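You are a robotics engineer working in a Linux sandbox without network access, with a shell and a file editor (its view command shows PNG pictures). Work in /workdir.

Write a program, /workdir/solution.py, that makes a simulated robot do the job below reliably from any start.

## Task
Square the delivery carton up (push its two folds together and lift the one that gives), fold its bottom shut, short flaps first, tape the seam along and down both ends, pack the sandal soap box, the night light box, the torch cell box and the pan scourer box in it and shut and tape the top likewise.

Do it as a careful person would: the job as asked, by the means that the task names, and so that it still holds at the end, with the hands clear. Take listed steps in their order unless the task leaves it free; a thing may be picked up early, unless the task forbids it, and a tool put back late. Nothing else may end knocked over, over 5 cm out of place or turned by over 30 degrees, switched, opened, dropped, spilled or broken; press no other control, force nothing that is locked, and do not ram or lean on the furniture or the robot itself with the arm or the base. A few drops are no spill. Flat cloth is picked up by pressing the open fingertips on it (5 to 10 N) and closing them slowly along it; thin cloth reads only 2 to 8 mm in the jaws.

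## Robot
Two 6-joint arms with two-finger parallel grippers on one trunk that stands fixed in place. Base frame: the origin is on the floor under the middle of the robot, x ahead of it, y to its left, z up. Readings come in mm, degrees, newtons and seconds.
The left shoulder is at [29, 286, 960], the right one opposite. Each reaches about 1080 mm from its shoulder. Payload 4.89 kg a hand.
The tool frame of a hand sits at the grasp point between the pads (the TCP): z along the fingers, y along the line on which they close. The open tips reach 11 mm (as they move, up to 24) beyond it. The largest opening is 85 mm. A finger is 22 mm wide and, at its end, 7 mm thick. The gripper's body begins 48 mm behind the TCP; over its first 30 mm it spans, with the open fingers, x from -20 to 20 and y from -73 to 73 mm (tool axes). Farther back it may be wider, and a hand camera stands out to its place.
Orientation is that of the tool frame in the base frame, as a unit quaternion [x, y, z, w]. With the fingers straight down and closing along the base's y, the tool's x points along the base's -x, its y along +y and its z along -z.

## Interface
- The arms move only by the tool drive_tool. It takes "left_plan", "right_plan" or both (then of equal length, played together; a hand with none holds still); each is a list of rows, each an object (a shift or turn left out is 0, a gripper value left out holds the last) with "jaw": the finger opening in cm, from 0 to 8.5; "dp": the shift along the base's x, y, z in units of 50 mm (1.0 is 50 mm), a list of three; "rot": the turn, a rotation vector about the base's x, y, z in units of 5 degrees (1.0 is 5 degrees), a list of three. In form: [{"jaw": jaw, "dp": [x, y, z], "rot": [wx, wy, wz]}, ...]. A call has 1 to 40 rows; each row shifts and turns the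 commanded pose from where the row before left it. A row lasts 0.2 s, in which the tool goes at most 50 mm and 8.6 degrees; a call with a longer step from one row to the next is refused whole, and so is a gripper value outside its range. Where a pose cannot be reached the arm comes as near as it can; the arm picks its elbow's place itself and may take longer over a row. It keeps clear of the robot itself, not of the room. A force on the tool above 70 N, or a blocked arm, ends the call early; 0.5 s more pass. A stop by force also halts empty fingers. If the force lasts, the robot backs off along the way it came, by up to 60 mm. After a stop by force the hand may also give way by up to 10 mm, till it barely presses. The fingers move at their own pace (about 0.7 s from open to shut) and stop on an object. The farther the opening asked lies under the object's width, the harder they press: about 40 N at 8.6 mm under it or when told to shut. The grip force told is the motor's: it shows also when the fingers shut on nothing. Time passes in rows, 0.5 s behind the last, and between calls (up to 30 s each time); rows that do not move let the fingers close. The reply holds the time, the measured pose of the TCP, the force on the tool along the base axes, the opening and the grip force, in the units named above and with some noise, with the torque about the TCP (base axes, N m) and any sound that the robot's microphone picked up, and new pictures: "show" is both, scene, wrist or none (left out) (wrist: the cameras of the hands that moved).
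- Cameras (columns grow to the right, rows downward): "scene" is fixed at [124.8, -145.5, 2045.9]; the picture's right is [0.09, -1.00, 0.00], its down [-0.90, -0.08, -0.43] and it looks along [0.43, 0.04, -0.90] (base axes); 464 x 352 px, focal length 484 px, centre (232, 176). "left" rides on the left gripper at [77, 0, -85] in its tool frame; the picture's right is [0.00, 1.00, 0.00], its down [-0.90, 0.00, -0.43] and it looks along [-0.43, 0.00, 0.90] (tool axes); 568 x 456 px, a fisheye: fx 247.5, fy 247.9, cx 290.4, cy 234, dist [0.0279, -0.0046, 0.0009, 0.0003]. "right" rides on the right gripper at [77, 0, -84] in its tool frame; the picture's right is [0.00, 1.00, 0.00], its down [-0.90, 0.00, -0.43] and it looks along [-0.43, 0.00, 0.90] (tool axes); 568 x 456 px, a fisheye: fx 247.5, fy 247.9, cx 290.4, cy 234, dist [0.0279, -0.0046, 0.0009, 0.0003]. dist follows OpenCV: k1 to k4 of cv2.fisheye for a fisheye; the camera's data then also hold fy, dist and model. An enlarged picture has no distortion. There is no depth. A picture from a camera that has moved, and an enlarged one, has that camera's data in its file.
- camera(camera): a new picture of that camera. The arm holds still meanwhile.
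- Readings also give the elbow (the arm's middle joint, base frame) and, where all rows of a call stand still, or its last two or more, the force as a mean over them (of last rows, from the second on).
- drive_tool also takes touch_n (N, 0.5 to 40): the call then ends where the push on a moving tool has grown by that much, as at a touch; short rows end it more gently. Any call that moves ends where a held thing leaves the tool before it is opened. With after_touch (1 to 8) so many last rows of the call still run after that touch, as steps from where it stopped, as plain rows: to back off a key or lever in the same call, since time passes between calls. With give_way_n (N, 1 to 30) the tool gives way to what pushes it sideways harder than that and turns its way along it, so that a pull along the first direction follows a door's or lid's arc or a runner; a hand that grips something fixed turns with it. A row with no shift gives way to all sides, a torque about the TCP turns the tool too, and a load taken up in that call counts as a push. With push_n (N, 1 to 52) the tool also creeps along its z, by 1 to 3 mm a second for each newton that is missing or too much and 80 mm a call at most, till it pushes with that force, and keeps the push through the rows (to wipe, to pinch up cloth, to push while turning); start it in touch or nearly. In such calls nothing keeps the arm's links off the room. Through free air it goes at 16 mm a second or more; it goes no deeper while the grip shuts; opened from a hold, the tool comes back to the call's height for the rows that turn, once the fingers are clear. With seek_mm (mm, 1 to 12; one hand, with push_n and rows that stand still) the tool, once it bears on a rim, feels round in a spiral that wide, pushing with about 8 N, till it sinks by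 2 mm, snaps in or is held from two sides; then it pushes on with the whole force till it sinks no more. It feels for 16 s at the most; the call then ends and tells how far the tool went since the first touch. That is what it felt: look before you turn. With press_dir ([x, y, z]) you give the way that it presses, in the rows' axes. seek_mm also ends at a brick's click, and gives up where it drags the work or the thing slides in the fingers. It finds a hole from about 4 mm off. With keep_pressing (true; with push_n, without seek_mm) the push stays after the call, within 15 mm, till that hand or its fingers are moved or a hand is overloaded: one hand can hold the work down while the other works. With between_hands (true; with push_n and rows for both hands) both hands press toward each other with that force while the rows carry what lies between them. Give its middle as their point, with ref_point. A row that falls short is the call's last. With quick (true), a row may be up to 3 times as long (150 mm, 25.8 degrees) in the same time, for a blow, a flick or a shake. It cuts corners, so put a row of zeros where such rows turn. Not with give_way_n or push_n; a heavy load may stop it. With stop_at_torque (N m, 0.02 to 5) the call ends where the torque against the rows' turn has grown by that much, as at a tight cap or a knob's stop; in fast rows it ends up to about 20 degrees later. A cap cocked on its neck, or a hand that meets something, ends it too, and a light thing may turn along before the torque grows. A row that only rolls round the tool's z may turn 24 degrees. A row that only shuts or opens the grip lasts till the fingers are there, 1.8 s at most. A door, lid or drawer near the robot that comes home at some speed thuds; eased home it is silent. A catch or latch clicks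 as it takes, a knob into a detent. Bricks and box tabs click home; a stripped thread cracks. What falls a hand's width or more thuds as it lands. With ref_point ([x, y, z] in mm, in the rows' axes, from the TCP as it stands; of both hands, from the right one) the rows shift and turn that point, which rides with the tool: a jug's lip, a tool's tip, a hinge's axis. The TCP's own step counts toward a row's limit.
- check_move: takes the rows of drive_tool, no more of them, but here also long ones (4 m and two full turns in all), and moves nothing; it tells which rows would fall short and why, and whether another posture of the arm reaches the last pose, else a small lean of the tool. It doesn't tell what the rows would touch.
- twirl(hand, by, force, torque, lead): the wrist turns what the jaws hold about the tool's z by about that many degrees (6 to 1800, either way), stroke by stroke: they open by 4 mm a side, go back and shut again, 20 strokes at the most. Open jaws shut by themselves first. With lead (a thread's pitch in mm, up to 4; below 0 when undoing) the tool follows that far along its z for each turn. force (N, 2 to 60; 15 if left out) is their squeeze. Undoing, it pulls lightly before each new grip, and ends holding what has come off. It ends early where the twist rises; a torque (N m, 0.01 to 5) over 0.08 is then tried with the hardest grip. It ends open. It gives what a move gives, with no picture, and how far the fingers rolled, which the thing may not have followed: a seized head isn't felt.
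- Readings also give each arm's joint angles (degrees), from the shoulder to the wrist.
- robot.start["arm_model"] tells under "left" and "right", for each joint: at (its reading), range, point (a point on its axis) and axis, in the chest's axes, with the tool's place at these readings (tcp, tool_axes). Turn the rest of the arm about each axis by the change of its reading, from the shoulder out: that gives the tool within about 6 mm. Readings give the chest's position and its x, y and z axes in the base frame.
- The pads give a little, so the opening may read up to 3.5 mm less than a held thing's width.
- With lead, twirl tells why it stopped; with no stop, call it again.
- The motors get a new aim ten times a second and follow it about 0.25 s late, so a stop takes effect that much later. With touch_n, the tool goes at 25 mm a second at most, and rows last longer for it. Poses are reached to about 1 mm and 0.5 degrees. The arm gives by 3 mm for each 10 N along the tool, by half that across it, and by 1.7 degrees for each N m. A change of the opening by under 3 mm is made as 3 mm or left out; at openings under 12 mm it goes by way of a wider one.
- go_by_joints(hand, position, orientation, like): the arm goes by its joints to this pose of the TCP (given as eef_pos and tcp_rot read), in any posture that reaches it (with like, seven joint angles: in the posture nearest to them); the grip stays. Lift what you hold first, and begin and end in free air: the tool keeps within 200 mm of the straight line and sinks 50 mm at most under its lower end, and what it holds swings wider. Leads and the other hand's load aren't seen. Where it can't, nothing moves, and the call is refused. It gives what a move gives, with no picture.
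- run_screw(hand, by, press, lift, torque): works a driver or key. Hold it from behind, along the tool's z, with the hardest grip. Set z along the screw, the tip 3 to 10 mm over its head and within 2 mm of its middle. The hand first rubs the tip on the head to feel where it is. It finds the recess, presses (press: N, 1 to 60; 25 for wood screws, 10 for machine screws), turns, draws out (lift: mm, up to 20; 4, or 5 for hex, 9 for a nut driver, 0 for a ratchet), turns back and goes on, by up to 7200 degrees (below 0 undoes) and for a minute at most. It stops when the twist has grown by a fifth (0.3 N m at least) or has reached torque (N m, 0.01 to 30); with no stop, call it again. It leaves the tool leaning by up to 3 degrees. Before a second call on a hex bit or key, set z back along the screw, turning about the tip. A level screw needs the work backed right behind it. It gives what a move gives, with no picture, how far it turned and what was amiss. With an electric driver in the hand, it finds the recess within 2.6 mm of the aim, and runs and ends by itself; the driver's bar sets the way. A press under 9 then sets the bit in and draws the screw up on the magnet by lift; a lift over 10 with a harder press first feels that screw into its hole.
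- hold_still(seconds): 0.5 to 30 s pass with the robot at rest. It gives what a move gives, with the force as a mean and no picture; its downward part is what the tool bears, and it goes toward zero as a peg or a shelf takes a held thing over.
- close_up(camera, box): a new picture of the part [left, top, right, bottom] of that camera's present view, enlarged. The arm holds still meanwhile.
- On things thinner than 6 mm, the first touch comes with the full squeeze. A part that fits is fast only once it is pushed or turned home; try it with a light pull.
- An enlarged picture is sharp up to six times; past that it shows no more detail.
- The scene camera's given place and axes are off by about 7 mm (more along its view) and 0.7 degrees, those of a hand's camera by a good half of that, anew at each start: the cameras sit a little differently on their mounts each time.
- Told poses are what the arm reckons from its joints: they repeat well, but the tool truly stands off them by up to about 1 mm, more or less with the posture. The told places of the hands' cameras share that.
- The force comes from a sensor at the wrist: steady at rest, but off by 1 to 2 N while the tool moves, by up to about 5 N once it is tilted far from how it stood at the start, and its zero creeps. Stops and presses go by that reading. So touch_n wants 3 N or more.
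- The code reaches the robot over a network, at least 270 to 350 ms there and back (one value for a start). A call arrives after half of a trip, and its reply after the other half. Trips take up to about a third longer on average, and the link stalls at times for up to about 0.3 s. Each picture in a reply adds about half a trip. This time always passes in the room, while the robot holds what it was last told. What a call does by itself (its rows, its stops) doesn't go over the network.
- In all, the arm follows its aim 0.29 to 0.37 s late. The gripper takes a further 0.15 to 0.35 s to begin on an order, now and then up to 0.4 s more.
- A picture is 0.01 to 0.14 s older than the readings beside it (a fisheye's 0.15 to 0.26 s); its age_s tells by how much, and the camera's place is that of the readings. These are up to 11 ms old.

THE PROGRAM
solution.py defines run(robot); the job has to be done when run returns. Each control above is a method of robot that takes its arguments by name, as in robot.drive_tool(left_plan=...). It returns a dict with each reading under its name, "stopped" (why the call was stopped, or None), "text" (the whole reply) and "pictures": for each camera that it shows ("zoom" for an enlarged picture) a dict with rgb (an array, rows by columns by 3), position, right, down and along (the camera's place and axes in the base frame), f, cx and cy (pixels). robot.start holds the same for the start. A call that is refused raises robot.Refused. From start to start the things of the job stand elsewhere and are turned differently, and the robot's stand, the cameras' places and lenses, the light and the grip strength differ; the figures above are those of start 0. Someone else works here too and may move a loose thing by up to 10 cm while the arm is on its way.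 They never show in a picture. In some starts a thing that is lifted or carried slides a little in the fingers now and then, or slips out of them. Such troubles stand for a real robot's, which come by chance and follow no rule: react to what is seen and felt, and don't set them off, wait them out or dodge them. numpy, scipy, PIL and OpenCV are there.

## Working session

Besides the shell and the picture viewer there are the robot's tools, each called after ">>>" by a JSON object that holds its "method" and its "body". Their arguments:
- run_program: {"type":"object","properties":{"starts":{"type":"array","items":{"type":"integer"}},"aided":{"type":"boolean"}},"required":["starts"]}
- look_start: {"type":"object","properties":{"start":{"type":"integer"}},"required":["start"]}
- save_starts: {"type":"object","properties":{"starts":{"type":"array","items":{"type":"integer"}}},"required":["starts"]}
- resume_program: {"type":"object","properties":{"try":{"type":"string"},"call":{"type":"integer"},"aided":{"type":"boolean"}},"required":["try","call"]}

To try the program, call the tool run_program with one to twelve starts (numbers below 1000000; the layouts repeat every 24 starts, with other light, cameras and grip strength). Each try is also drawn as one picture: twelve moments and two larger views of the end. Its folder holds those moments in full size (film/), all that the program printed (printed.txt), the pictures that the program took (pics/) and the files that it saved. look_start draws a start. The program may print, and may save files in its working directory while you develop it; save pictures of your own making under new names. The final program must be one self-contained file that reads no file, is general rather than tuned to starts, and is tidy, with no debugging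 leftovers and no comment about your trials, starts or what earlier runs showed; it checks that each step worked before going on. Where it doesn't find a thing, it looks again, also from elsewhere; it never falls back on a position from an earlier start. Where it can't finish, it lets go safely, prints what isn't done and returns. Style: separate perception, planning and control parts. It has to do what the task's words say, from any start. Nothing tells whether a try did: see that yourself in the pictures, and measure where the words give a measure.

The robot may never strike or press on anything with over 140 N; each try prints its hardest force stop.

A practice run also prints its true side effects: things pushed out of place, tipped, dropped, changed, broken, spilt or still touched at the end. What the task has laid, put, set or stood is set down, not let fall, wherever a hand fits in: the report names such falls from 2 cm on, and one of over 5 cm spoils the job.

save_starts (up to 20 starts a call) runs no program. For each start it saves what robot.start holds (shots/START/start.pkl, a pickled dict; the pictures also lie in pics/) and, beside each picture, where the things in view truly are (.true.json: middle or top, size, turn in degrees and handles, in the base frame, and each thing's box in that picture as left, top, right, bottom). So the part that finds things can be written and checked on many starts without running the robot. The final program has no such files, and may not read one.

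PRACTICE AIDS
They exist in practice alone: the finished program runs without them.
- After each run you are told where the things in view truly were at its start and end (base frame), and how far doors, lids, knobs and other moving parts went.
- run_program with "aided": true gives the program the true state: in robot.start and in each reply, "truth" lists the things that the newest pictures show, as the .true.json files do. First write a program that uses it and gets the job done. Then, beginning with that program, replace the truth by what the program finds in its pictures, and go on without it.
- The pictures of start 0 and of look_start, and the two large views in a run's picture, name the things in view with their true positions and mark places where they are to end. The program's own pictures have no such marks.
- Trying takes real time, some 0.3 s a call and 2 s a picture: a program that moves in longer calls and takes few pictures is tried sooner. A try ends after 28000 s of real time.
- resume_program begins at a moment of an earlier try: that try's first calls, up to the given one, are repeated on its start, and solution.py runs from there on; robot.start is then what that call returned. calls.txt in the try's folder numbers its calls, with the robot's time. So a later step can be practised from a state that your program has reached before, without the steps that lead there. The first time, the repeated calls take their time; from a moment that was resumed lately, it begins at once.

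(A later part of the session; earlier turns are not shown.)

```bash
cd /workdir && cat src/70_job.py
```

```text
# ======================================================================================
# The job
# ======================================================================================
SURVEY = [{"left": (560, 120, 1150, 180), "right": (560, -440, 1150, 180)},
          {"left": (580, 0, 1090, 90), "right": (580, -340, 1090, 270)},
          {"left": (580, 0, 1090, 250), "right": (580, -360, 1090, 110)}]
WORK_YAWS = np.arange(-100, -19, 10)
Hold = namedtuple("Hold", "thing grip balls")


class NoPlace(Failed):
    """A thing cannot be brought to any place that suits what is to be done."""


class Worker:
    """Looking, travelling and approaching: what all steps of the job have in common."""

    def __init__(self, robot):
        self.arms, self.scene = Arms(robot), Scene()
        self.cameras = {name: Camera() for name in (*HANDS, "scene")}
        self.held = {}
        self.reserved = {}  # places that are kept free for the gun

    def space(self, handled=None):
        kept = [] if handled is self.scene.gun else self.reserved.values()
        return Space(self.scene, handled, [apply(planar(place, self.scene.height), solid) for place in kept for solid in GUN_BULK])

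    def look(self, cameras):
        return [View(self.arms.picture(name), self.cameras[name]) for name in cameras]

    def take(self, hand, thing, grip, balls):
        self.held[hand] = Hold(thing, grip, balls)
        self.arms.carrying.add(hand)

    def release(self, hand, jaw):
        self.held.pop(hand, None)
        self.arms.carrying.discard(hand)
        self.arms.set_jaws(**{hand: jaw})

    def travel(self, goals, jaws=None, keep=()):
        """Bring hands through free air to their goals. A hand with none goes to rest, unless it is to `keep` still."""
        arms = self.arms
        goals = {**REST, **{hand: arms.aim[hand] for hand in keep}, **goals}
        jaws = {hand: jaw for hand, jaw in (jaws or {}).items() if hand not in self.held}
        widest = {hand: max(jaws.get(hand, 0), min(arms.width(hand), 85)) for hand in HANDS}
        loads = {hand: load_of(hold.balls, hold.grip) for hand, hold in self.held.items()}
        way = Space(self.scene, absent=[hold.thing for hold in self.held.values()]).route(arms.aim, goals, widest, loads)
        arms.jaw.update(jaws)
        arms.glide(way, 36 if self.held else 48)
        arms.forget_aims([hand for hand in HANDS if hand not in keep])

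    def survey_views(self, offset=0 * Z):
        """Pictures of the whole table, from above all that stands on it."""
        arms, views = self.arms, []
        for stations in SURVEY:
            goals = {hand: pose_of(station[:3] + offset, heading(station[3]), -Z) for hand, station in stations.items()}
            if self.scene.table is None:
                arms.glide(overhead_way(arms.aim, goals), 48)
            else:
                self.travel(goals, dict(left=85, right=85))
            views += self.look(HANDS)
        return views

    def view_from(self, target, distance, azimuths):
        """Pictures of a point, taken by each of the hands from one of its azimuths."""
        space, goals = self.space(), {}
        for hand in azimuths:
            plan, margin = space.best(lookout_options(hand, target, distance, azimuths[hand]), np.eye(4), self.arms.aim)
            if margin > 5:
                goals[hand] = plan.phases["hover"][hand][0]
                space.other_arm = arm_body(hand, goals[hand], 85)
        self.travel(goals, dict(left=85, right=85))
        return self.look(goals)

    def inspect(self, thing):
        """Find a thing anew, from farther and farther off. Returns how far it has moved."""
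        scene, views = self.scene, []
        hands = HANDS if thing is scene.carton else ["right" if thing is scene.gun else "left"]
        hands = [hand for hand in hands if hand not in self.held]
        target = apply(scene.pose(thing), np.vstack(thing.solids())).mean(0)
        for distance, azimuths in ((330, (135, 110, 160, 80)), (430, (80, 110, 50, 160))):
            views += self.view_from(target, distance, {hand: -SIDES[hand] * np.array(azimuths) for hand in hands})
            if len(views) > (thing is scene.carton):
                shifted = scene.follow(thing, views)
                if shifted is not None:
                    return shifted
        if not scene.discover(thing, self.survey_views()):
            raise Failed(f"the {thing.name} is not to be seen")
        return math.inf

    def choose(self, thing, options):
        plan, margin = self.space(thing).best(options, self.scene.pose(thing), self.arms.aim)
        if margin < -6:
            raise Failed(f"there is no room to work on the {thing.name}")
        return plan

    def approach(self, thing, options):
        """Hover over a thing and make sure that it is still there. `options` makes the manoeuvres to choose from."""
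        trusted = False
        for _ in range(4):
            plan = self.choose(thing, options())
            self.travel({hand: poses[0] for hand, poses in plan.phases["hover"].items()}, plan.jaws)
            if trusted or self.scene.confirm(thing, self.look(plan.phases["hover"])):
                again = self.choose(thing, options())
                if all(rows_between(poses[0], self.arms.aim[hand], 25) < 1 for hand, poses in again.phases["hover"].items()):
                    return again
                return plan
            trusted = self.inspect(thing) < 8
        raise Failed(f"the {thing.name} does not keep still")

    def find_place(self, thing, places, solids, wishes, gap, way_there):
        """The best place for a thing to which one of the manoeuvres `way_there(target)` can bring it.

        A wish is a list of steps that are to be done there; a later wish is a humbler one.
        """
        space, pose = self.space(thing), self.scene.pose(thing)
        for steps in wishes:
            enough = 3 if steps is wishes[-1] else 14
            for place, margin in itertools.islice(space.ranked_places(places, solids, steps, gap), 60):
                target = np.linalg.inv(pose) @ planar(place, self.scene.height)
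                if margin > enough and space.best(way_there(target), pose)[1] > min(enough, 8):
                    return place
        raise NoPlace(f"there is no place to work on the {thing.name}")

    def back_off(self):
        """Raise the hands clear of whatever they were at."""
        self.arms.forget_aims()
        for height in (20, 40, 60):
            lifts = {hand: height * Z for hand, aim in self.arms.aim.items()
                     if aim[2, 3] < 1250 and inverse_kinematics(hand, shift(height * Z) @ aim)[1] > 0}
            if lifts:
                self.arms.nudge(15, touch=30, **lifts)


class Job(Worker):
    def __init__(self, robot):
        super().__init__(robot)
        self.middle = LYING  # the height of the middle of the carton's walls
        self.bend = 0  # how many times the short flaps have been bent on this end of the carton

    @property
    def rim(self):
        return self.middle + HALF_WALL

    def steps(self):
        def shutting(end):
            return [(f"fold the {end} shut", self.shut_flaps), (f"tape the {end}", self.tape_seam)]

        return [("find the things", self.find_things), ("make the tape gun ready", self.park_gun),
                ("make room round the carton", self.make_room), ("square the carton up", self.square_up),
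                ("stand the carton up", self.stand_up), *shutting("bottom"),
                ("lay the carton on its side", self.lay_down), ("set the carton on its bottom", self.set_upright),
                ("open the top", self.splay_flaps),
                *[(f"pack the {box.name}", functools.partial(self.pack, box)) for box in self.scene.boxes],
                *shutting("top"), ("put the tape gun back", self.return_gun), ("clear the hands", lambda: self.travel({}))]

    # ---- finding ----
    def find_things(self):
        scene, views = self.scene, []
        drawn_in = {hand: X * min(0, 560 - aim[0, 3]) for hand, aim in self.arms.aim.items()}  # from under the shelf
        self.arms.move({hand: moved(aim[None], drawn_in[hand], drawn_in[hand] + Z * (1150 - aim[2, 3]))
                        for hand, aim in self.arms.aim.items()}, 30)
        for offset in (0 * Z, -80 * Y + 60 * Z, -90 * X + 90 * Y):
            scene.table = None
            views += self.survey_views(offset)
            views += self.look(["scene"])
            missing = scene.survey(views)
            if not missing:
                break
        else:
            raise Failed("not to be seen: " + ", ".join(thing.name for thing in missing))
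        plan = self.choose(scene.carton, feeling_options())
        (hand, ready), = plan.phases["ready"].items()
        self.travel({hand: plan.phases["hover"][hand][0]}, plan.jaws)
        self.arms.move({hand: ready}, 20, settle=2)
        if not self.arms.nudge(2, touch=4, **{hand: -45 * Z}):
            raise Failed("the table is not where it seemed to be")
        self.arms.wait(0.5)
        scene.correct_height(self.arms.measured(hand)[2, 3] - tip_length(60), views)
        self.arms.move(plan.phases["hover"])

    # ---- squaring ----
    def make_room(self):
        """Slide the flat carton to where it can be squared, if it does not lie there already."""
        carton = self.scene.carton
        steps = [squaring_options(FLAT)]
        for _ in range(3):
            if self.space(carton).room_for(steps, self.scene.pose(carton)) > 4:
                return
            places = places_near(carton.place, 180, 20, np.arange(-130, -29, 10), FLAT_MIDDLE)
            target = planar(self.find_place(carton, places, carton.solids(), [steps], 10, dragging_options), self.scene.height)
            plan = self.approach(carton, lambda: dragging_options(np.linalg.inv(self.scene.pose(carton)) @ target))
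            self.arms.move({hand: poses[:1] for hand, poses in plan.phases["press"].items()})
            self.arms.move(plan.phases["press"], 3)
            self.arms.move(plan.phases["drag"], 7)
            self.arms.move(plan.phases["leave"])
            carton.place = place_of(target)
            self.inspect(carton)
        raise Failed("the flat carton does not slide")

    def square_up(self):
        arms, carton = self.arms, self.scene.carton
        if len(carton.form):
            self.inspect(carton)
        angle = carton.form[0] if len(carton.form) else FLAT
        plan = self.approach(carton, lambda: squaring_options(angle))
        if arms.move(plan.phases["ready"], 12, touch=15):
            raise Failed("a hand met something beside the carton")
        carton.become([("card", tube_shape)], [90], [20], others=[[FLAT], [30], [60]])
        arms.move(plan.phases["squeeze"], 4)
        if arms.move(plan.phases["lift"], 6, touch=30):
            raise Failed("neither fold gives")
        arms.move(plan.phases["let go"], 15)
        arms.move(plan.phases["bend"], 7)
        arms.wait(20)
        arms.move(plan.phases["leave"], 12)
        corner = np.linalg.inv(self.scene.pose(carton)) @ plan.phases["lift"]["left"][-1] @ [-11, 0, tip_length(60), 1]
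        carton.place = carton.place + (corner[0] + 117) * heading(carton.place[2])
        self.inspect(carton)
        if abs(carton.form[0] - 90) > 5:
            raise Failed("the carton does not stay square")

    # ---- turning the carton ----
    def bring(self, steps, later=()):
        """Move the carton, if need be, to where these steps can be done, and if possible the later ones too."""
        carton = self.scene.carton
        if self.space(carton).room_for(steps, self.scene.pose(carton)) < 2:
            self.carry(0, self.middle, carton.solids(), [[*later, *steps], steps][not later:])
            self.inspect(carton)

    def turn_carton(self, turns, middle, solids, wishes):
        """Give the carton a quarter turn that leaves its walls' middle at the height `middle`."""
        try:
            self.carry(turns, middle, solids, wishes)
        except NoPlace:
            self.bring(carrying_steps(self.middle, np.eye(4), middle, turns))
            self.carry(turns, middle, solids, wishes)

    def carry(self, turns, middle, solids, wishes):
        """Clamp the carton between the hands, turn it and set it down at the best place for what follows."""
        arms, scene, carton = self.arms, self.scene, self.scene.carton

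        def options(target):
            return self.space(carton).paired(carrying_steps(self.middle, target, middle, turns), scene.pose(carton))

        places = places_near(carton.place, 250, 25, WORK_YAWS)
        place = self.find_place(carton, places, solids, [steps + clamping_steps(middle) for steps in wishes], 25, options)
        plan = self.approach(carton, lambda: options(np.linalg.inv(scene.pose(carton)) @ planar(place, scene.height)))

        def squeeze(along):
            return (arms.force("right") - arms.force("left") - unloaded) @ along / 2

        arms.move({hand: poses[:1] for hand, poses in plan.phases["near"].items()}, settle=2)
        unloaded = arms.force("right") - arms.force("left")
        arms.move(plan.phases["near"], 6)
        arms.move(plan.phases["squeeze"], 2, settle=2)
        if squeeze(heading(carton.place[2])) < 8:
            arms.move({hand: poses[::-1] for hand, poses in plan.phases["near"].items()}, 8)
            raise Failed("the hands have no hold on the carton")
        arms.move(plan.phases["carry"], 14)
        arms.move(plan.phases["lower"], 8)
        arms.move(plan.phases["release"], 5)
        arms.move(plan.phases["leave"])
        carton.place, carton.views, self.middle = place, [], middle

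    def stand_up(self):
        folding, taping = folding_steps(RIM_ON_FLAPS), taping_steps(RIM_ON_FLAPS)
        self.turn_carton(1, ON_FLAPS, standing_shape(RIM_ON_FLAPS, 0, 0, 0, 0), [taping + folding, folding, []])
        self.expect_flaps(0, 0)

    def lay_down(self):
        self.turn_carton(-1, LYING, lying_shape(1), [carrying_steps(LYING, np.eye(4), ON_BOTTOM, -1), []])
        self.scene.carton.become([("card", lying_shape(1))])
        self.inspect(self.scene.carton)

    def set_upright(self):
        packing = packing_steps() + folding_steps(RIM_ON_BOTTOM)
        self.turn_carton(-1, ON_BOTTOM, standing_shape(RIM_ON_BOTTOM, 0, 0, -25, -25), [taping_steps(RIM_ON_BOTTOM) + packing, packing, []])
        self.bend = 0
        self.expect_flaps(0, 0)

    # ---- the flaps ----
    def assume_flaps(self, short, long):
        self.scene.carton.become([("card", functools.partial(standing_shape, self.rim))], [short, short, long, long], [4, 4, 8, 8])

    def expect_flaps(self, short, long):
        """Look at the standing carton, whose flaps should be near these angles. Returns the long flaps' angles."""
        self.assume_flaps(short, long)
        self.inspect(self.scene.carton)
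        return self.scene.carton.form[2:]

    def splay_flaps(self):
        self.bring(packing_steps())
        plan = self.approach(self.scene.carton, lambda: splaying_options(self.rim))
        if self.arms.move(plan.phases["ready"], 15, touch=12) or self.arms.move(plan.phases["bend"], 6, touch=20):
            raise Failed("the long flaps do not give")
        self.arms.wait(4)
        self.arms.move(plan.phases["leave"], 20)
        if self.expect_flaps(0, -24).max() > -12:
            raise Failed("the long flaps have sprung back")

    def shut_flaps(self):
        arms, carton = self.arms, self.scene.carton
        self.bring(folding_steps(self.rim), taping_steps(self.rim))
        long = carton.form[2:].mean()
        plan = self.approach(carton, lambda: short_folding_options(self.rim, 153 + 3 * self.bend))
        self.bend += 1
        if arms.move(plan.phases["ready"], 15, touch=12) or arms.move(plan.phases["fold"], 8, touch=25):
            raise Failed("the short flaps do not give")
        arms.move(plan.phases["bend"], 5, touch=16)
        arms.wait(12 * self.bend)
        arms.move(plan.phases["leave"], 20)
        self.expect_flaps(90, long)

        plan = self.approach(carton, lambda: long_folding_options(self.rim))
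        if arms.move(plan.phases["ready"], 15, touch=12) or arms.move(plan.phases["begin"], 8, touch=18):
            arms.move({hand: poses[::-1] for hand, poses in plan.phases["ready"].items()}, 15)
            raise Failed("the short flaps are in the long ones' way")
        arms.move(plan.phases["fold"], 6, touch=25)
        arms.wait(8)
        arms.move(plan.phases["leave"], 20)
        if self.expect_flaps(90, 53).min() < 35:
            raise Failed("the long flaps have sprung back")

    # ---- the tape gun ----
    def pick_gun(self, tilt):
        arms, gun, grip = self.arms, self.scene.gun, gun_grip(tilt)
        plan = self.approach(gun, lambda: gun_handling_options(grip))
        if arms.move(plan.phases["reach"], 12, touch=12):
            raise Failed("the fingers met something by the tape gun")
        arms.set_jaws(right=0)
        if not 15 < arms.width("right") < 26:
            arms.set_jaws(right=50)
            raise Failed("the fingers missed the tape gun's handle")
        self.take("right", gun, grip, GUN_BALLS)
        self.reserved["rest"] = gun.place
        arms.move(plan.phases["lift"], 15, settle=2)
        self.check_gun()

    def check_gun(self):
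        """See how the gun sits in the fingers now."""
        hold = self.held["right"]
        grip = gun_in_hand(self.look(["right"]), self.arms.measured("right"), hold.grip)
        if self.arms.width("right") < 12:
            raise Slipped("the tape gun has slipped out")
        if grip is None:
            raise Failed("the tape gun sits askew in the fingers")
        self.held["right"] = hold._replace(grip=grip)
        return grip

    def put_gun(self, place):
        arms, gun = self.arms, self.scene.gun
        frame = planar(place, self.scene.height)
        self.travel(dict(right=shift(110 * Z) @ frame @ self.held["right"].grip))
        grip = gun_in_hand(self.look(["right"]), arms.measured("right"), self.held["right"].grip)
        down = frame @ (self.held["right"].grip if grip is None else grip)
        arms.move(dict(right=moved(down[None], 110 * Z, 25 * Z)), 20, settle=2)
        arms.move(dict(right=moved(down[None], -4 * Z)), 2.5, touch=4)
        gun.place, gun.views = np.array(place), []
        self.release("right", 50)
        arms.nudge(20, right=90 * Z - 25 * heading(place[2]))
        self.reserved.pop("rest", None)

    def park_gun(self):
        """If the arm cannot take the gun for taping where it lies, move it a little, by a steeper grip."""
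        gun = self.scene.gun
        taping, steep = gun_handling_options(gun_grip(TAPING_TILT)), gun_handling_options(gun_grip(STEEP_TILT))
        if "right" not in self.held and self.space(gun).best(taping, self.scene.pose(gun))[1] > 8:
            return
        places = places_near(gun.place, 240, 20, gun.place[2] + np.arange(-45, 46, 15))
        place = self.find_place(gun, places, GUN_BULK, [[taping, steep]], 35, lambda _: steep)
        if "right" not in self.held:
            self.pick_gun(STEEP_TILT)
        self.reserved.setdefault("home", self.reserved["rest"])
        self.put_gun(place)

    def return_gun(self):
        if "home" in self.reserved:
            if "right" not in self.held:
                self.pick_gun(STEEP_TILT)
            self.put_gun(self.reserved["home"])
            del self.reserved["home"]

    # ---- taping ----
    def tape_seam(self):
        self.park_gun()
        self.bring(taping_steps(self.rim))
        self.pick_gun(TAPING_TILT)
        self.lay_tape()
        self.put_gun(self.reserved["rest"])
        carton = self.scene.carton
        top, yaw = self.scene.pose(carton)[:3, 3] + (self.rim - 30) * Z, carton.place[2]
        views = self.view_from(top, 340, dict(left=yaw + np.array([180, 200, 160, 220]), right=yaw + np.array([0, -20, 20, -40])))
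        if self.scene.follow(carton, views) is None:
            self.inspect(carton)
        bare = untaped(views, self.scene.pose(carton), self.rim)
        if bare:
            raise Failed("the tape is missing on " + " and ".join(bare))

    def lay_tape(self):
        arms, carton, track = self.arms, self.scene.carton, roller_track(self.rim)
        grip = self.held["right"].grip
        self.travel(dict(right=(shift(90 * Z) @ self.scene.pose(carton) @ gun_poses(track["over"], grip))[0]))
        arms.wait(0.6)
        unloaded_at_end = arms.force("right")
        self.approach(carton, lambda: tape_start_options(self.rim, grip))
        grip = self.check_gun()
        plan = self.choose(carton, tape_start_options(self.rim, grip))
        frame, unloaded = self.scene.pose(carton), arms.force("left")
        arms.move(plan.phases["hold"], 10, settle=2)
        arms.press_down("left", 22, unloaded)
        arms.move(plan.phases["ready"], 15, settle=4)
        roller = Roller(arms, frame, grip, (arms.force("right"), unloaded_at_end))
        arms.sounds = ""
        for leg in ("press", "up", "onto", "near third"):
            roller.roll(track[leg])
        arms.move(plan.phases["let go"], 15)
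        self.assume_flaps(90, 90)
        self.travel({}, keep=["right"])
        for leg in ("middle third", "far third"):
            roller.roll(track[leg])

        plan = self.choose(carton, tape_end_options(self.rim, grip))
        self.travel(dict(left=plan.phases["hover"]["left"][0]), plan.jaws, keep=["right"])
        unloaded = arms.force("left")
        arms.move(plan.phases["hold"], 10, settle=2)
        arms.press_down("left", 25, unloaded)
        for leg in ("over", "half down", "down"):
            roller.roll(track[leg], 4)
        arms.sounds = ""
        for tip in CUT_TIPS:
            if "snap" not in arms.sounds:
                roller.roll(track["cut", tip], correct=False)
        arms.nudge(6, right=-25 * frame[:3, 0])
        arms.move(plan.phases["away"], 15)
        arms.move(plan.phases["let go"], 15)

    # ---- packing ----
    def pack(self, box):
        arms, carton, goods = self.arms, self.scene.carton, box.parts[0][0]
        width = goods.size[1]
        self.bring(packing_steps()[1:])
        if box.place is not None:
            self.inspect(box)
            plan = self.approach(box, lambda: picking_options(goods))
            if arms.move(plan.phases["reach"], 10, touch=8):
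                raise Failed(f"the fingers met something by the {box.name}")
            arms.set_jaws(left=width - 5)
            if arms.reply["left_finger_force"] < 5:
                arms.set_jaws(left=width + 18)
                raise Failed(f"the fingers missed the {box.name}")
            self.take("left", box, box_grip(goods, 1), box_balls(goods))
            arms.move(plan.phases["lift"], 15)

            plan = self.approach(carton, lambda: placing_options(goods))
            if arms.reply["left_finger_force"] < 5:
                raise Slipped(f"the {box.name} has slipped out")
            if arms.move(plan.phases["enter"], 12, touch=6):
                raise Failed(f"the {box.name} does not go in")
            arms.move(plan.phases["lower"], 3, touch=4)
            box.place = None
            self.release("left", width + 6)
            arms.move(plan.phases["leave"], 20)
        if goods is TORCH_CELLS:
            plan = self.approach(carton, lambda: pushing_options(goods))
            if arms.move(plan.phases["enter"], 12, touch=6):
                raise Failed(f"the {box.name} is not where it was put")
            arms.move(plan.phases["push"], 4, touch=8)
            arms.move(plan.phases["leave"], 20)
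        self.inspect(carton)

    # ---- when a step goes wrong ----
    def recover(self, trouble):
        """Get the hands clear and empty, so that a step can begin anew."""
        if isinstance(trouble, Slipped):
            for hand in list(self.held):
                self.release(hand, 85)
        self.back_off()
        if "right" in self.held:
            self.put_gun(self.reserved["rest"])
        if "left" in self.held:
            box, grip, _ = self.held["left"]
            down = self.scene.pose(box) @ shift(TRAY_FLOOR * Z) @ grip
            self.travel(dict(left=shift(120 * Z) @ down))
            self.arms.move(dict(left=down[None]), 5, touch=5)
            self.release("left", self.arms.width("left") + 18)
            self.arms.nudge(20, left=100 * Z)


def run(robot):
    job = Job(robot)
    steps = job.steps()
    for done, (name, step) in enumerate(steps):
        for tries_left in (2, 1, 0):
            try:
                step()
                break
            except (Failed, robot.Refused) as trouble:
                print(f"Could not {name}: {trouble}")
                with contextlib.suppress(Failed, robot.Refused):
                    job.recover(trouble)
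        else:
            with contextlib.suppress(Failed, robot.Refused):
                job.return_gun()
                job.travel({})
            print("Not done:", "; ".join(name for name, _ in steps[done:]))
            return
    print("The carton is packed and taped.")
```

>>> {"method": "resume_program", "body": {"try": "runs/034_start1", "call": 138, "aided": true}}

```text
start 1: the program ran to its end; ended at 1013 s after 191 calls; force stops 0; side effects: none; picture: runs/037_start1/film.png
truly, at the start (base frame, mm): delivery carton middle [514.0, -161.0, 742.0], turned -90.0 degrees; sandal soap box middle [696.0, 161.0, 760.0], turned 111.0 degrees; delivery carton inside top [469.0, -161.0, 818.0], turned -90.0 degrees; night light box middle [624.0, 129.0, 762.0], turned 106.0 degrees; torch cell box middle [547.0, 112.0, 758.0], turned 110.0 degrees; pan scourer box middle [476.0, 80.0, 763.0], turned 105.0 degrees; picking tray middle [586.0, 121.0, 747.0], turned 108.0 degrees; delivery carton back top flap middle [602.0, -311.0, 751.0], turned to 0.0 degrees (shut 90.0, open 0.0); carton leaflet middle [856.0, -277.0, 873.0], turned -94.0 degrees; delivery carton back wall middle [514.0, -311.0, 751.0], turned to 178.0 degrees (shut 90.0, open 0.0); delivery carton front top flap middle [603.0, -161.0, 742.0], turned to 0.0 degrees (shut 90.0, open 0.0); delivery carton left top flap middle [599.0, -126.0, 748.0], turned to 0.0 degrees (shut 90.0, open 0.0); delivery carton back bottom flap middle [425.0, -311.0, 751.0], turned to 0.0 degrees (shut 90.0, open 0.0); delivery carton left wall middle [514.0, -126.0, 748.0], turned to 2.0 degrees (shut 90.0, open 0.0); red tape gun middle [490.0, -603.0, 769.0], turned 25.0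 degrees; delivery carton front bottom flap middle [425.0, -161.0, 742.0], turned to 0.0 degrees (shut 90.0, open 0.0)
truly, at the end (base frame, mm): delivery carton middle [629.0, -141.0, 792.0], turned -49.0 degrees; red tape gun middle [494.0, -600.0, 769.0], turned 24.0 degrees
truly, parts that move: delivery carton back top flap turns from 90 (shut) to 0 (open) degrees: 0 at the start, -44.4 to 90.4 on the way, 90.2 at the end; delivery carton back wall turns from 90 (shut) to 0 (open) degrees: 178 at the start, 87.7 to 178 on the way, 87.9 at the end; delivery carton front top flap turns from 90 (shut) to 0 (open) degrees: 0 at the start, -37.6 to 90.4 on the way, 90.3 at the end; delivery carton left top flap turns from 90 (shut) to 0 (open) degrees: 0 at the start, 0 to 151.1 on the way, 91.6 at the end; delivery carton back bottom flap turns from 90 (shut) to 0 (open) degrees: 0 at the start, 0 to 90.4 on the way, 90 at the end; delivery carton left wall turns from 90 (shut) to 0 (open) degrees: 2 at the start, 2 to 92.4 on the way, 92.1 at the end; delivery carton front bottom flap turns from 90 (shut) to 0 (open) degrees: 0 at the start, 0 to 90.4 on the way, 90 at the end; delivery carton right bottom flap turns from 90 (shut) to 0 (open) degrees: 96.8 at the start, 89.7 to 96.8 on the way, 89.7 at the end
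```

```bash
cd /workdir && cat src/00_head.py src/10_geometry.py src/20_robot.py src/30_shapes.py
```

```text
"""Square up a flat carton, shut and tape its bottom, pack four boxes, shut and tape its top.

Parts: geometry, the robot's model, the things' shapes, perception, planning, control, the job.
Lengths are in mm, angles in degrees, forces in N. A pose is a 4 x 4 matrix in the base frame.
"""
import contextlib
import functools
import heapq
import itertools
import math
import re
from collections import namedtuple

import cv2
import numpy as np
from scipy.spatial import ConvexHull
from scipy.spatial.transform import Rotation

# ======================================================================================
# Geometry
# ======================================================================================
X, Y, Z = np.eye(3)
HANDS = ("left", "right")


class Failed(Exception):
    """A step of the job could not be done."""


def sind(angle):
    return np.sin(np.radians(angle))


def cosd(angle):
    return np.cos(np.radians(angle))


def unit(v):
    v = np.asarray(v, float)
    return v / (np.linalg.norm(v, axis=-1, keepdims=True) + 1e-12)


def dot(a, b):
    return (a * b).sum(-1)


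def wrap(angle, period=360):
    return (angle + period / 2) % period - period / 2


def heading(azimuth):
    return np.stack([cosd(azimuth), sind(azimuth), 0.0 * np.asarray(azimuth)], -1)


def pose_of(point, x, z):
    """Poses at `point` with the z axis along `z` and the x axis as near to `x` as can be."""
    point, x, z = np.broadcast_arrays(np.asarray(point, float), x, unit(z))
    x = unit(x - z * dot(x, z)[..., None])
    pose = np.zeros(point.shape[:-1] + (4, 4))
    pose[..., :3, :] = np.stack([x, np.cross(z, x), z, point], -1)
    pose[..., 3, 3] = 1
    return pose


def shift(v):
    return pose_of(v, X, Z)


def turn(rotvec):
    pose = np.eye(4)
    pose[:3, :3] = Rotation.from_rotvec(np.asarray(rotvec, float), degrees=True).as_matrix()
    return pose


def planar(place, height):
    """Poses of things that stand level at places (x, y, yaw)."""
    place = np.asarray(place, float)
    return pose_of(place[..., :3] * [1, 1, 0] + height * Z, heading(place[..., 2]), Z)


def place_of(pose):
    return np.array([pose[0, 3], pose[1, 3], math.degrees(math.atan2(pose[1, 0], pose[0, 0]))])


def apply(pose, points):
    """Points [n, 3] carried by poses [..., 4, 4], as [..., n, 3]."""
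    return points @ np.swapaxes(pose[..., :3, :3], -1, -2) + pose[..., None, :3, 3]


def difference(a, b):
    """Shift and rotation vector, along the base axes, that lead from pose a to pose b."""
    return b[:3, 3] - a[:3, 3], Rotation.from_matrix(b[:3, :3] @ a[:3, :3].T).as_rotvec(degrees=True)


def blend(a, b, t):
    move, rotvec = difference(a, b)
    pose = turn(rotvec * t) @ a
    pose[:3, 3] = a[:3, 3] + move * t
    return pose


def grid(*axes):
    return np.array(list(itertools.product(*axes)), float)


# ======================================================================================
# The robot's model: joints, and balls that cover each arm (the left mirrors the right)
# ======================================================================================
SHOULDER = np.array([60.0, -420.0, 960.0])
SIDESTEP, UPPER_ARM, FOREARM, WRIST, TOOL = 134.0, 425.0, 392.0, 100.0, 242.0
JOINT_LOW = np.array([-120, -48, 12, -64, 12, -173])
JOINT_HIGH = np.array([120, 110, 158, 269, 145, 173])
MIRROR = {"left": np.array([1.0, -1.0, 1.0]), "right": np.ones(3)}


def tip_length(jaw):
    """How far the fingertips stand beyond the TCP."""
    return np.interp(jaw, [0, 20, 40, 52, 60, 70, 85], [24, 23.5, 21.7, 20, 18.5, 16, 11])


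def inverse_kinematics(hand, pose):
    """Joint angles (elbow up) for poses, and the room left in reach and joint ranges, as mm."""
    x, z, tcp = (pose[..., :3, k] * MIRROR[hand] for k in (0, 2, 3))
    wrist = tcp - TOOL * z - SHOULDER
    radius = np.hypot(wrist[..., 0], wrist[..., 1])
    q1 = np.degrees(np.arctan2(wrist[..., 1], wrist[..., 0]) - np.arcsin(np.minimum(SIDESTEP / radius, 1)))
    ahead, side = heading(q1), heading(q1 + 90)
    link = unit(np.cross(z, side))
    end = wrist - WRIST * link
    out, up = dot(end, ahead), end[..., 2]
    span = np.hypot(out, up)
    q3 = np.arccos(np.clip((span ** 2 - UPPER_ARM ** 2 - FOREARM ** 2) / (2 * UPPER_ARM * FOREARM), -1, 1))
    q2 = np.arctan2(out, up) - np.arctan2(FOREARM * np.sin(q3), UPPER_ARM + FOREARM * np.cos(q3))
    q4 = q2 + q3 - np.arctan2(-link[..., 2], dot(link, ahead))
    q5 = np.arccos(np.clip(dot(z, side), -1, 1))
    q6 = np.arctan2(dot(x, np.cross(link, z)), -dot(x, link))
    joints = np.concatenate([q1[..., None], np.degrees(np.stack([q2, q3, q4, q5, q6], -1))], -1)
    within = 4 * np.minimum(joints - JOINT_LOW, JOINT_HIGH - joints).min(-1)
    return joints, np.minimum.reduce([within, UPPER_ARM + FOREARM - 5 - span, radius - SIDESTEP - 15])


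def forward_kinematics(hand, joints):
    """Tool poses for joint angles, and the points [..., 7, 3] between which the links run."""
    q1, q2, q3, q4, q5, q6 = np.moveaxis(np.asarray(joints, float)[..., None], -2, 0)
    ahead, side = heading(q1[..., 0]), heading(q1[..., 0] + 90)
    elbow = SHOULDER + UPPER_ARM * (ahead * sind(q2) + Z * cosd(q2))
    end = elbow + FOREARM * (ahead * sind(q2 + q3) + Z * cosd(q2 + q3))
    link = ahead * cosd(q2 + q3 - q4) - Z * sind(q2 + q3 - q4)
    z = side * cosd(q5) + np.cross(side, link) * sind(q5)
    x = -link * cosd(q6) + np.cross(link, z) * sind(q6)
    wrist = end + SIDESTEP * side + WRIST * link
    points = [SHOULDER + 138 * side, elbow + 138 * side, elbow + 7 * side, end + 7 * side,
              end + SIDESTEP * side, end + SIDESTEP * side - 18 * link, wrist]
    mirror = MIRROR[hand]
    return pose_of((wrist + TOOL * z) * mirror, x * mirror, z * mirror), np.stack(points, -2) * mirror


LINKS = [(0, 1, 62, 60, 6), (2, 3, 52, 42, 8), (3, 4, 42, 42, 3), (5, 6, 42, 42, 3)]
LINK_MIX = np.array([np.eye(7)[a] * (1 - t) + np.eye(7)[b] * t
                     for a, b, _, _, n in LINKS for t in np.linspace(0, 1, n)])
LINK_RADII = np.concatenate([np.linspace(ra, rb, n) for _, _, ra, rb, n in LINKS])
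LINK_BULGES = np.r_[np.zeros(6), np.linspace(10, 25, 7), 40, np.full(6, 14), 22]  # the links' housings are not round
ARM = slice(0, len(LINK_RADII) + 2)
FINGERS = slice(len(LINK_RADII) + 9, len(LINK_RADII) + 15)
Body = namedtuple("Body", "centres radii joints room")


def hand_balls(jaw):
    """Wrist, camera, gripper body and fingers as rows of x, y, z, radius in the tool frame."""
    balls = [(0, 0, -258, 41), (0, 0, -200, 41), (0, 0, -140, 40), (0, 0, -85, 28), (81, 0, -98, 19),
             (52, 0, -110, 14), (-37, 0, -100, 19)]
    for depth, out, radius in ((-65, 42 + jaw / 7, 20), (-32, jaw / 2 + 15, 16), (-8, jaw / 2 + 5, 12),
                               (tip_length(jaw) - 10, jaw / 2 + 3, 11)):
        balls += [(0, out, depth, radius), (0, -out, depth, radius)]
    return np.array(balls, float)


def ball_gap(a, b, part_a=slice(None), part_b=slice(None)):
    """The least gap between two bodies (or parts of them)."""
    pa, pb = a.centres[..., part_a, :], b.centres[..., part_b, :]
    squared = dot(pa, pa)[..., None] + dot(pb, pb)[..., None, :] - 2 * pa @ np.swapaxes(pb, -1, -2)
    return (np.sqrt(np.maximum(squared, 0)) - a.radii[part_a, None] - b.radii[part_b]).min((-1, -2))


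def arm_body(hand, pose, jaw, load=None):
    """The arm's balls at tool poses, and its room toward its limits and the robot's own body."""
    joints, room = inverse_kinematics(hand, pose)
    local = hand_balls(jaw) if load is None else np.vstack([hand_balls(jaw), load])
    links = LINK_MIX @ forward_kinematics(hand, joints)[1]
    body = Body(np.concatenate([links, apply(pose, local[:, :3])], -2), np.r_[LINK_RADII, local[:, 3]], joints, None)
    x, y, z = np.moveaxis(body.centres[..., 9:, :], -1, 0)
    plate = np.hypot(np.hypot(np.maximum(x - 185, 0), np.maximum(abs(y) - 540, 0)), np.maximum(z - 797, 0))
    column = np.hypot(np.hypot(x - SHOULDER[0], abs(y) + SHOULDER[1]), np.maximum(z - 965, 0)) - 88
    trunk = (np.minimum(plate, column) - body.radii[9:]).min(-1)
    folded = ball_gap(body, body, slice(0, 4), slice(14, None)) - 22
    return body._replace(room=np.minimum.reduce([room, trunk, folded]))


# ======================================================================================
# The things' shapes: lists of convex solids, in frames that lie on the table
# ======================================================================================
# The carton's frame has x along the seam. Its walls' mid-planes are at +-HALF_LENGTH, +-HALF_WIDTH.
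HALF_LENGTH, HALF_WIDTH, HALF_WALL, FLAP, CARD = 112.0, 76.5, 51.0, 75.0, 3.4
RIM_ON_FLAPS = 2 * HALF_WALL + FLAP
RIM_ON_BOTTOM = 2 * HALF_WALL + CARD / 2
LYING, ON_FLAPS, ON_BOTTOM = 78.0, RIM_ON_FLAPS - HALF_WALL, RIM_ON_BOTTOM - HALF_WALL  # heights of the walls' middle
SHORT_DROP = 4.0  # the short flaps hinge this much nearer to the walls' middle than the long ones
FLAT = 2.0  # the short walls' angle as delivered
FLAT_MIDDLE = 75.0  # the flat carton's frame is under its lower long wall; its middle lies here

Goods = namedtuple("Goods", "name size hue")
SOAP = Goods("sandal soap box", (85, 52, 32), (0.27, 0.55))
NIGHT_LIGHT = Goods("night light box", (118, 42, 36), (0.44, -0.46))
TORCH_CELLS = Goods("torch cell box", (104, 52, 28), (-0.11, -0.10))
SCOURER = Goods("pan scourer box", (95, 50, 38), (-0.67, 0.31))
GOODS = (TORCH_CELLS, NIGHT_LIGHT, SOAP, SCOURER)
TRAY_FLOOR = 4.0

# The gun's frame lies under its handle, with x toward the nose and z up as it lies on its side.
GUN_HEIGHT = 29.0
GUN_ROLLER = np.array([234.0, -35.0, 27.5])
ROLLER_RADIUS = 12.0


def cuboid(xs, ys, zs):
    return grid(xs, ys, zs)


def disc(x, y, radius, zs):
    rim = heading(np.arange(0, 360, 18)) * radius + [x, y, 0]
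    return np.vstack([rim + z * Z for z in zs])


def panel(start, end, across):
    """A piece of card between two points, reaching `across` (a vector) to both sides."""
    face = unit(np.cross(np.subtract(end, start), across)) * CARD / 2
    return np.array([np.add(p, a * across + b * face) for p in (start, end) for a in (-1, 1) for b in (-1, 1)])


def tube_shape(angle):
    """The carton with all flaps straight, lying on a long wall, its short walls at `angle`."""
    opened = min(1.0, sind(angle) * 2)
    half, lift = 110 + 2 * opened, Z * 2 * (1 - opened)
    rise = (150 + 3 * opened) * (X * cosd(angle) + Z * sind(angle)) + 2 * lift
    a, b = Z * CARD / 2 - half * X, Z * CARD / 2 + half * X
    solids = []
    for start, end, drop in ((a, b, 0), (a + rise, b + rise, 0),
                             (a + lift, a + rise, SHORT_DROP), (b, b + rise - lift, SHORT_DROP)):
        inset = unit(end - start) * (3.5 + 1.8 * opened)
        solids += [panel(start, end, HALF_WALL * Y), panel(start + inset, end - inset, (HALF_WALL + FLAP - drop) * Y)]
    return solids


def standing_shape(rim, short_a, short_b, long_a, long_b):
    """The carton upright, its four upper flaps folded inward by these angles."""
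    u, v, foot = HALF_LENGTH + CARD / 2, HALF_WIDTH + CARD / 2, rim - 2 * HALF_WALL
    flap_u, flap_v = HALF_LENGTH - 5.3, HALF_WIDTH - 5.3
    solids = [cuboid((-u, u), (-v, v), (foot, rim)), cuboid((-flap_u, flap_u), (-v, v), (0, foot + 1)),
              cuboid((-u, u), (-flap_v, flap_v), (SHORT_DROP, foot + 5))]
    for inward, angle in ((X, short_a), (-X, short_b), (Y, long_a), (-Y, long_b)):
        is_short = inward[0] != 0
        hinge = -inward * [HALF_LENGTH, HALF_WIDTH, 0] + Z * (rim - SHORT_DROP * is_short)
        across = np.cross(Z, inward) * (flap_v if is_short else flap_u)
        solids.append(panel(hinge, hinge + FLAP * (Z * cosd(angle) + inward * sind(angle)), across))
    return solids


def lying_shape(open_side):
    """The carton on a long wall with one end shut, the open end toward y * open_side."""
    pose = shift(Z * (HALF_WIDTH + CARD / 2)) @ turn(-90 * open_side * X) @ shift(-Z * (RIM_ON_BOTTOM - HALF_WALL))
    return [apply(pose, solid) for solid in standing_shape(RIM_ON_BOTTOM, 0, 0, 0, 0)]


def goods_shape(goods, floor):
    length, width, height = goods.size
    return [cuboid((-length / 2, length / 2), (-width / 2, width / 2), (floor, floor + height))]


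def leaflet_face(across, up):
    """Points on the leaflet's leaning face: `across` in mm, `up` as a share of its height."""
    return np.array([(x, -96 + 151 * t, 265 * t) for x in across for t in up])


# The wall behind the table and the shelf on it, from the middle of the table's back edge.
TABLE_DEPTH = 700.0
WALL_AND_SHELF = [cuboid((10, 300), (-1500, 1500), (-700, 1500)), cuboid((-220, 300), (-750, 750), (640, 1500))]
TRAY = [cuboid((-80, 80), (-160, 160), (0, 14))]
LEAFLET = [np.vstack([cuboid((-210, 210), (-96, 96), (0,)), leaflet_face((-210, 210), (1,)),
                      cuboid((-210, 210), (96,), (265,))])]
GUN_RED = [solid + GUN_HEIGHT * Z for solid in (cuboid((-56, 69.5), (-8.8, 8.8), (-13, 13)), disc(130.4, 25.8, 36.8, (23.4, 25.4)))]
GUN_ROLL = [disc(130.4, 25.8, 52, (4, 54))]
GUN_BULK = [cuboid((-58, 80), (-12, 12), (0, 46)), cuboid((76, 184), (-30, 79), (0, 58)), cuboid((180, 247), (-48, 20), (0, 55))]
```

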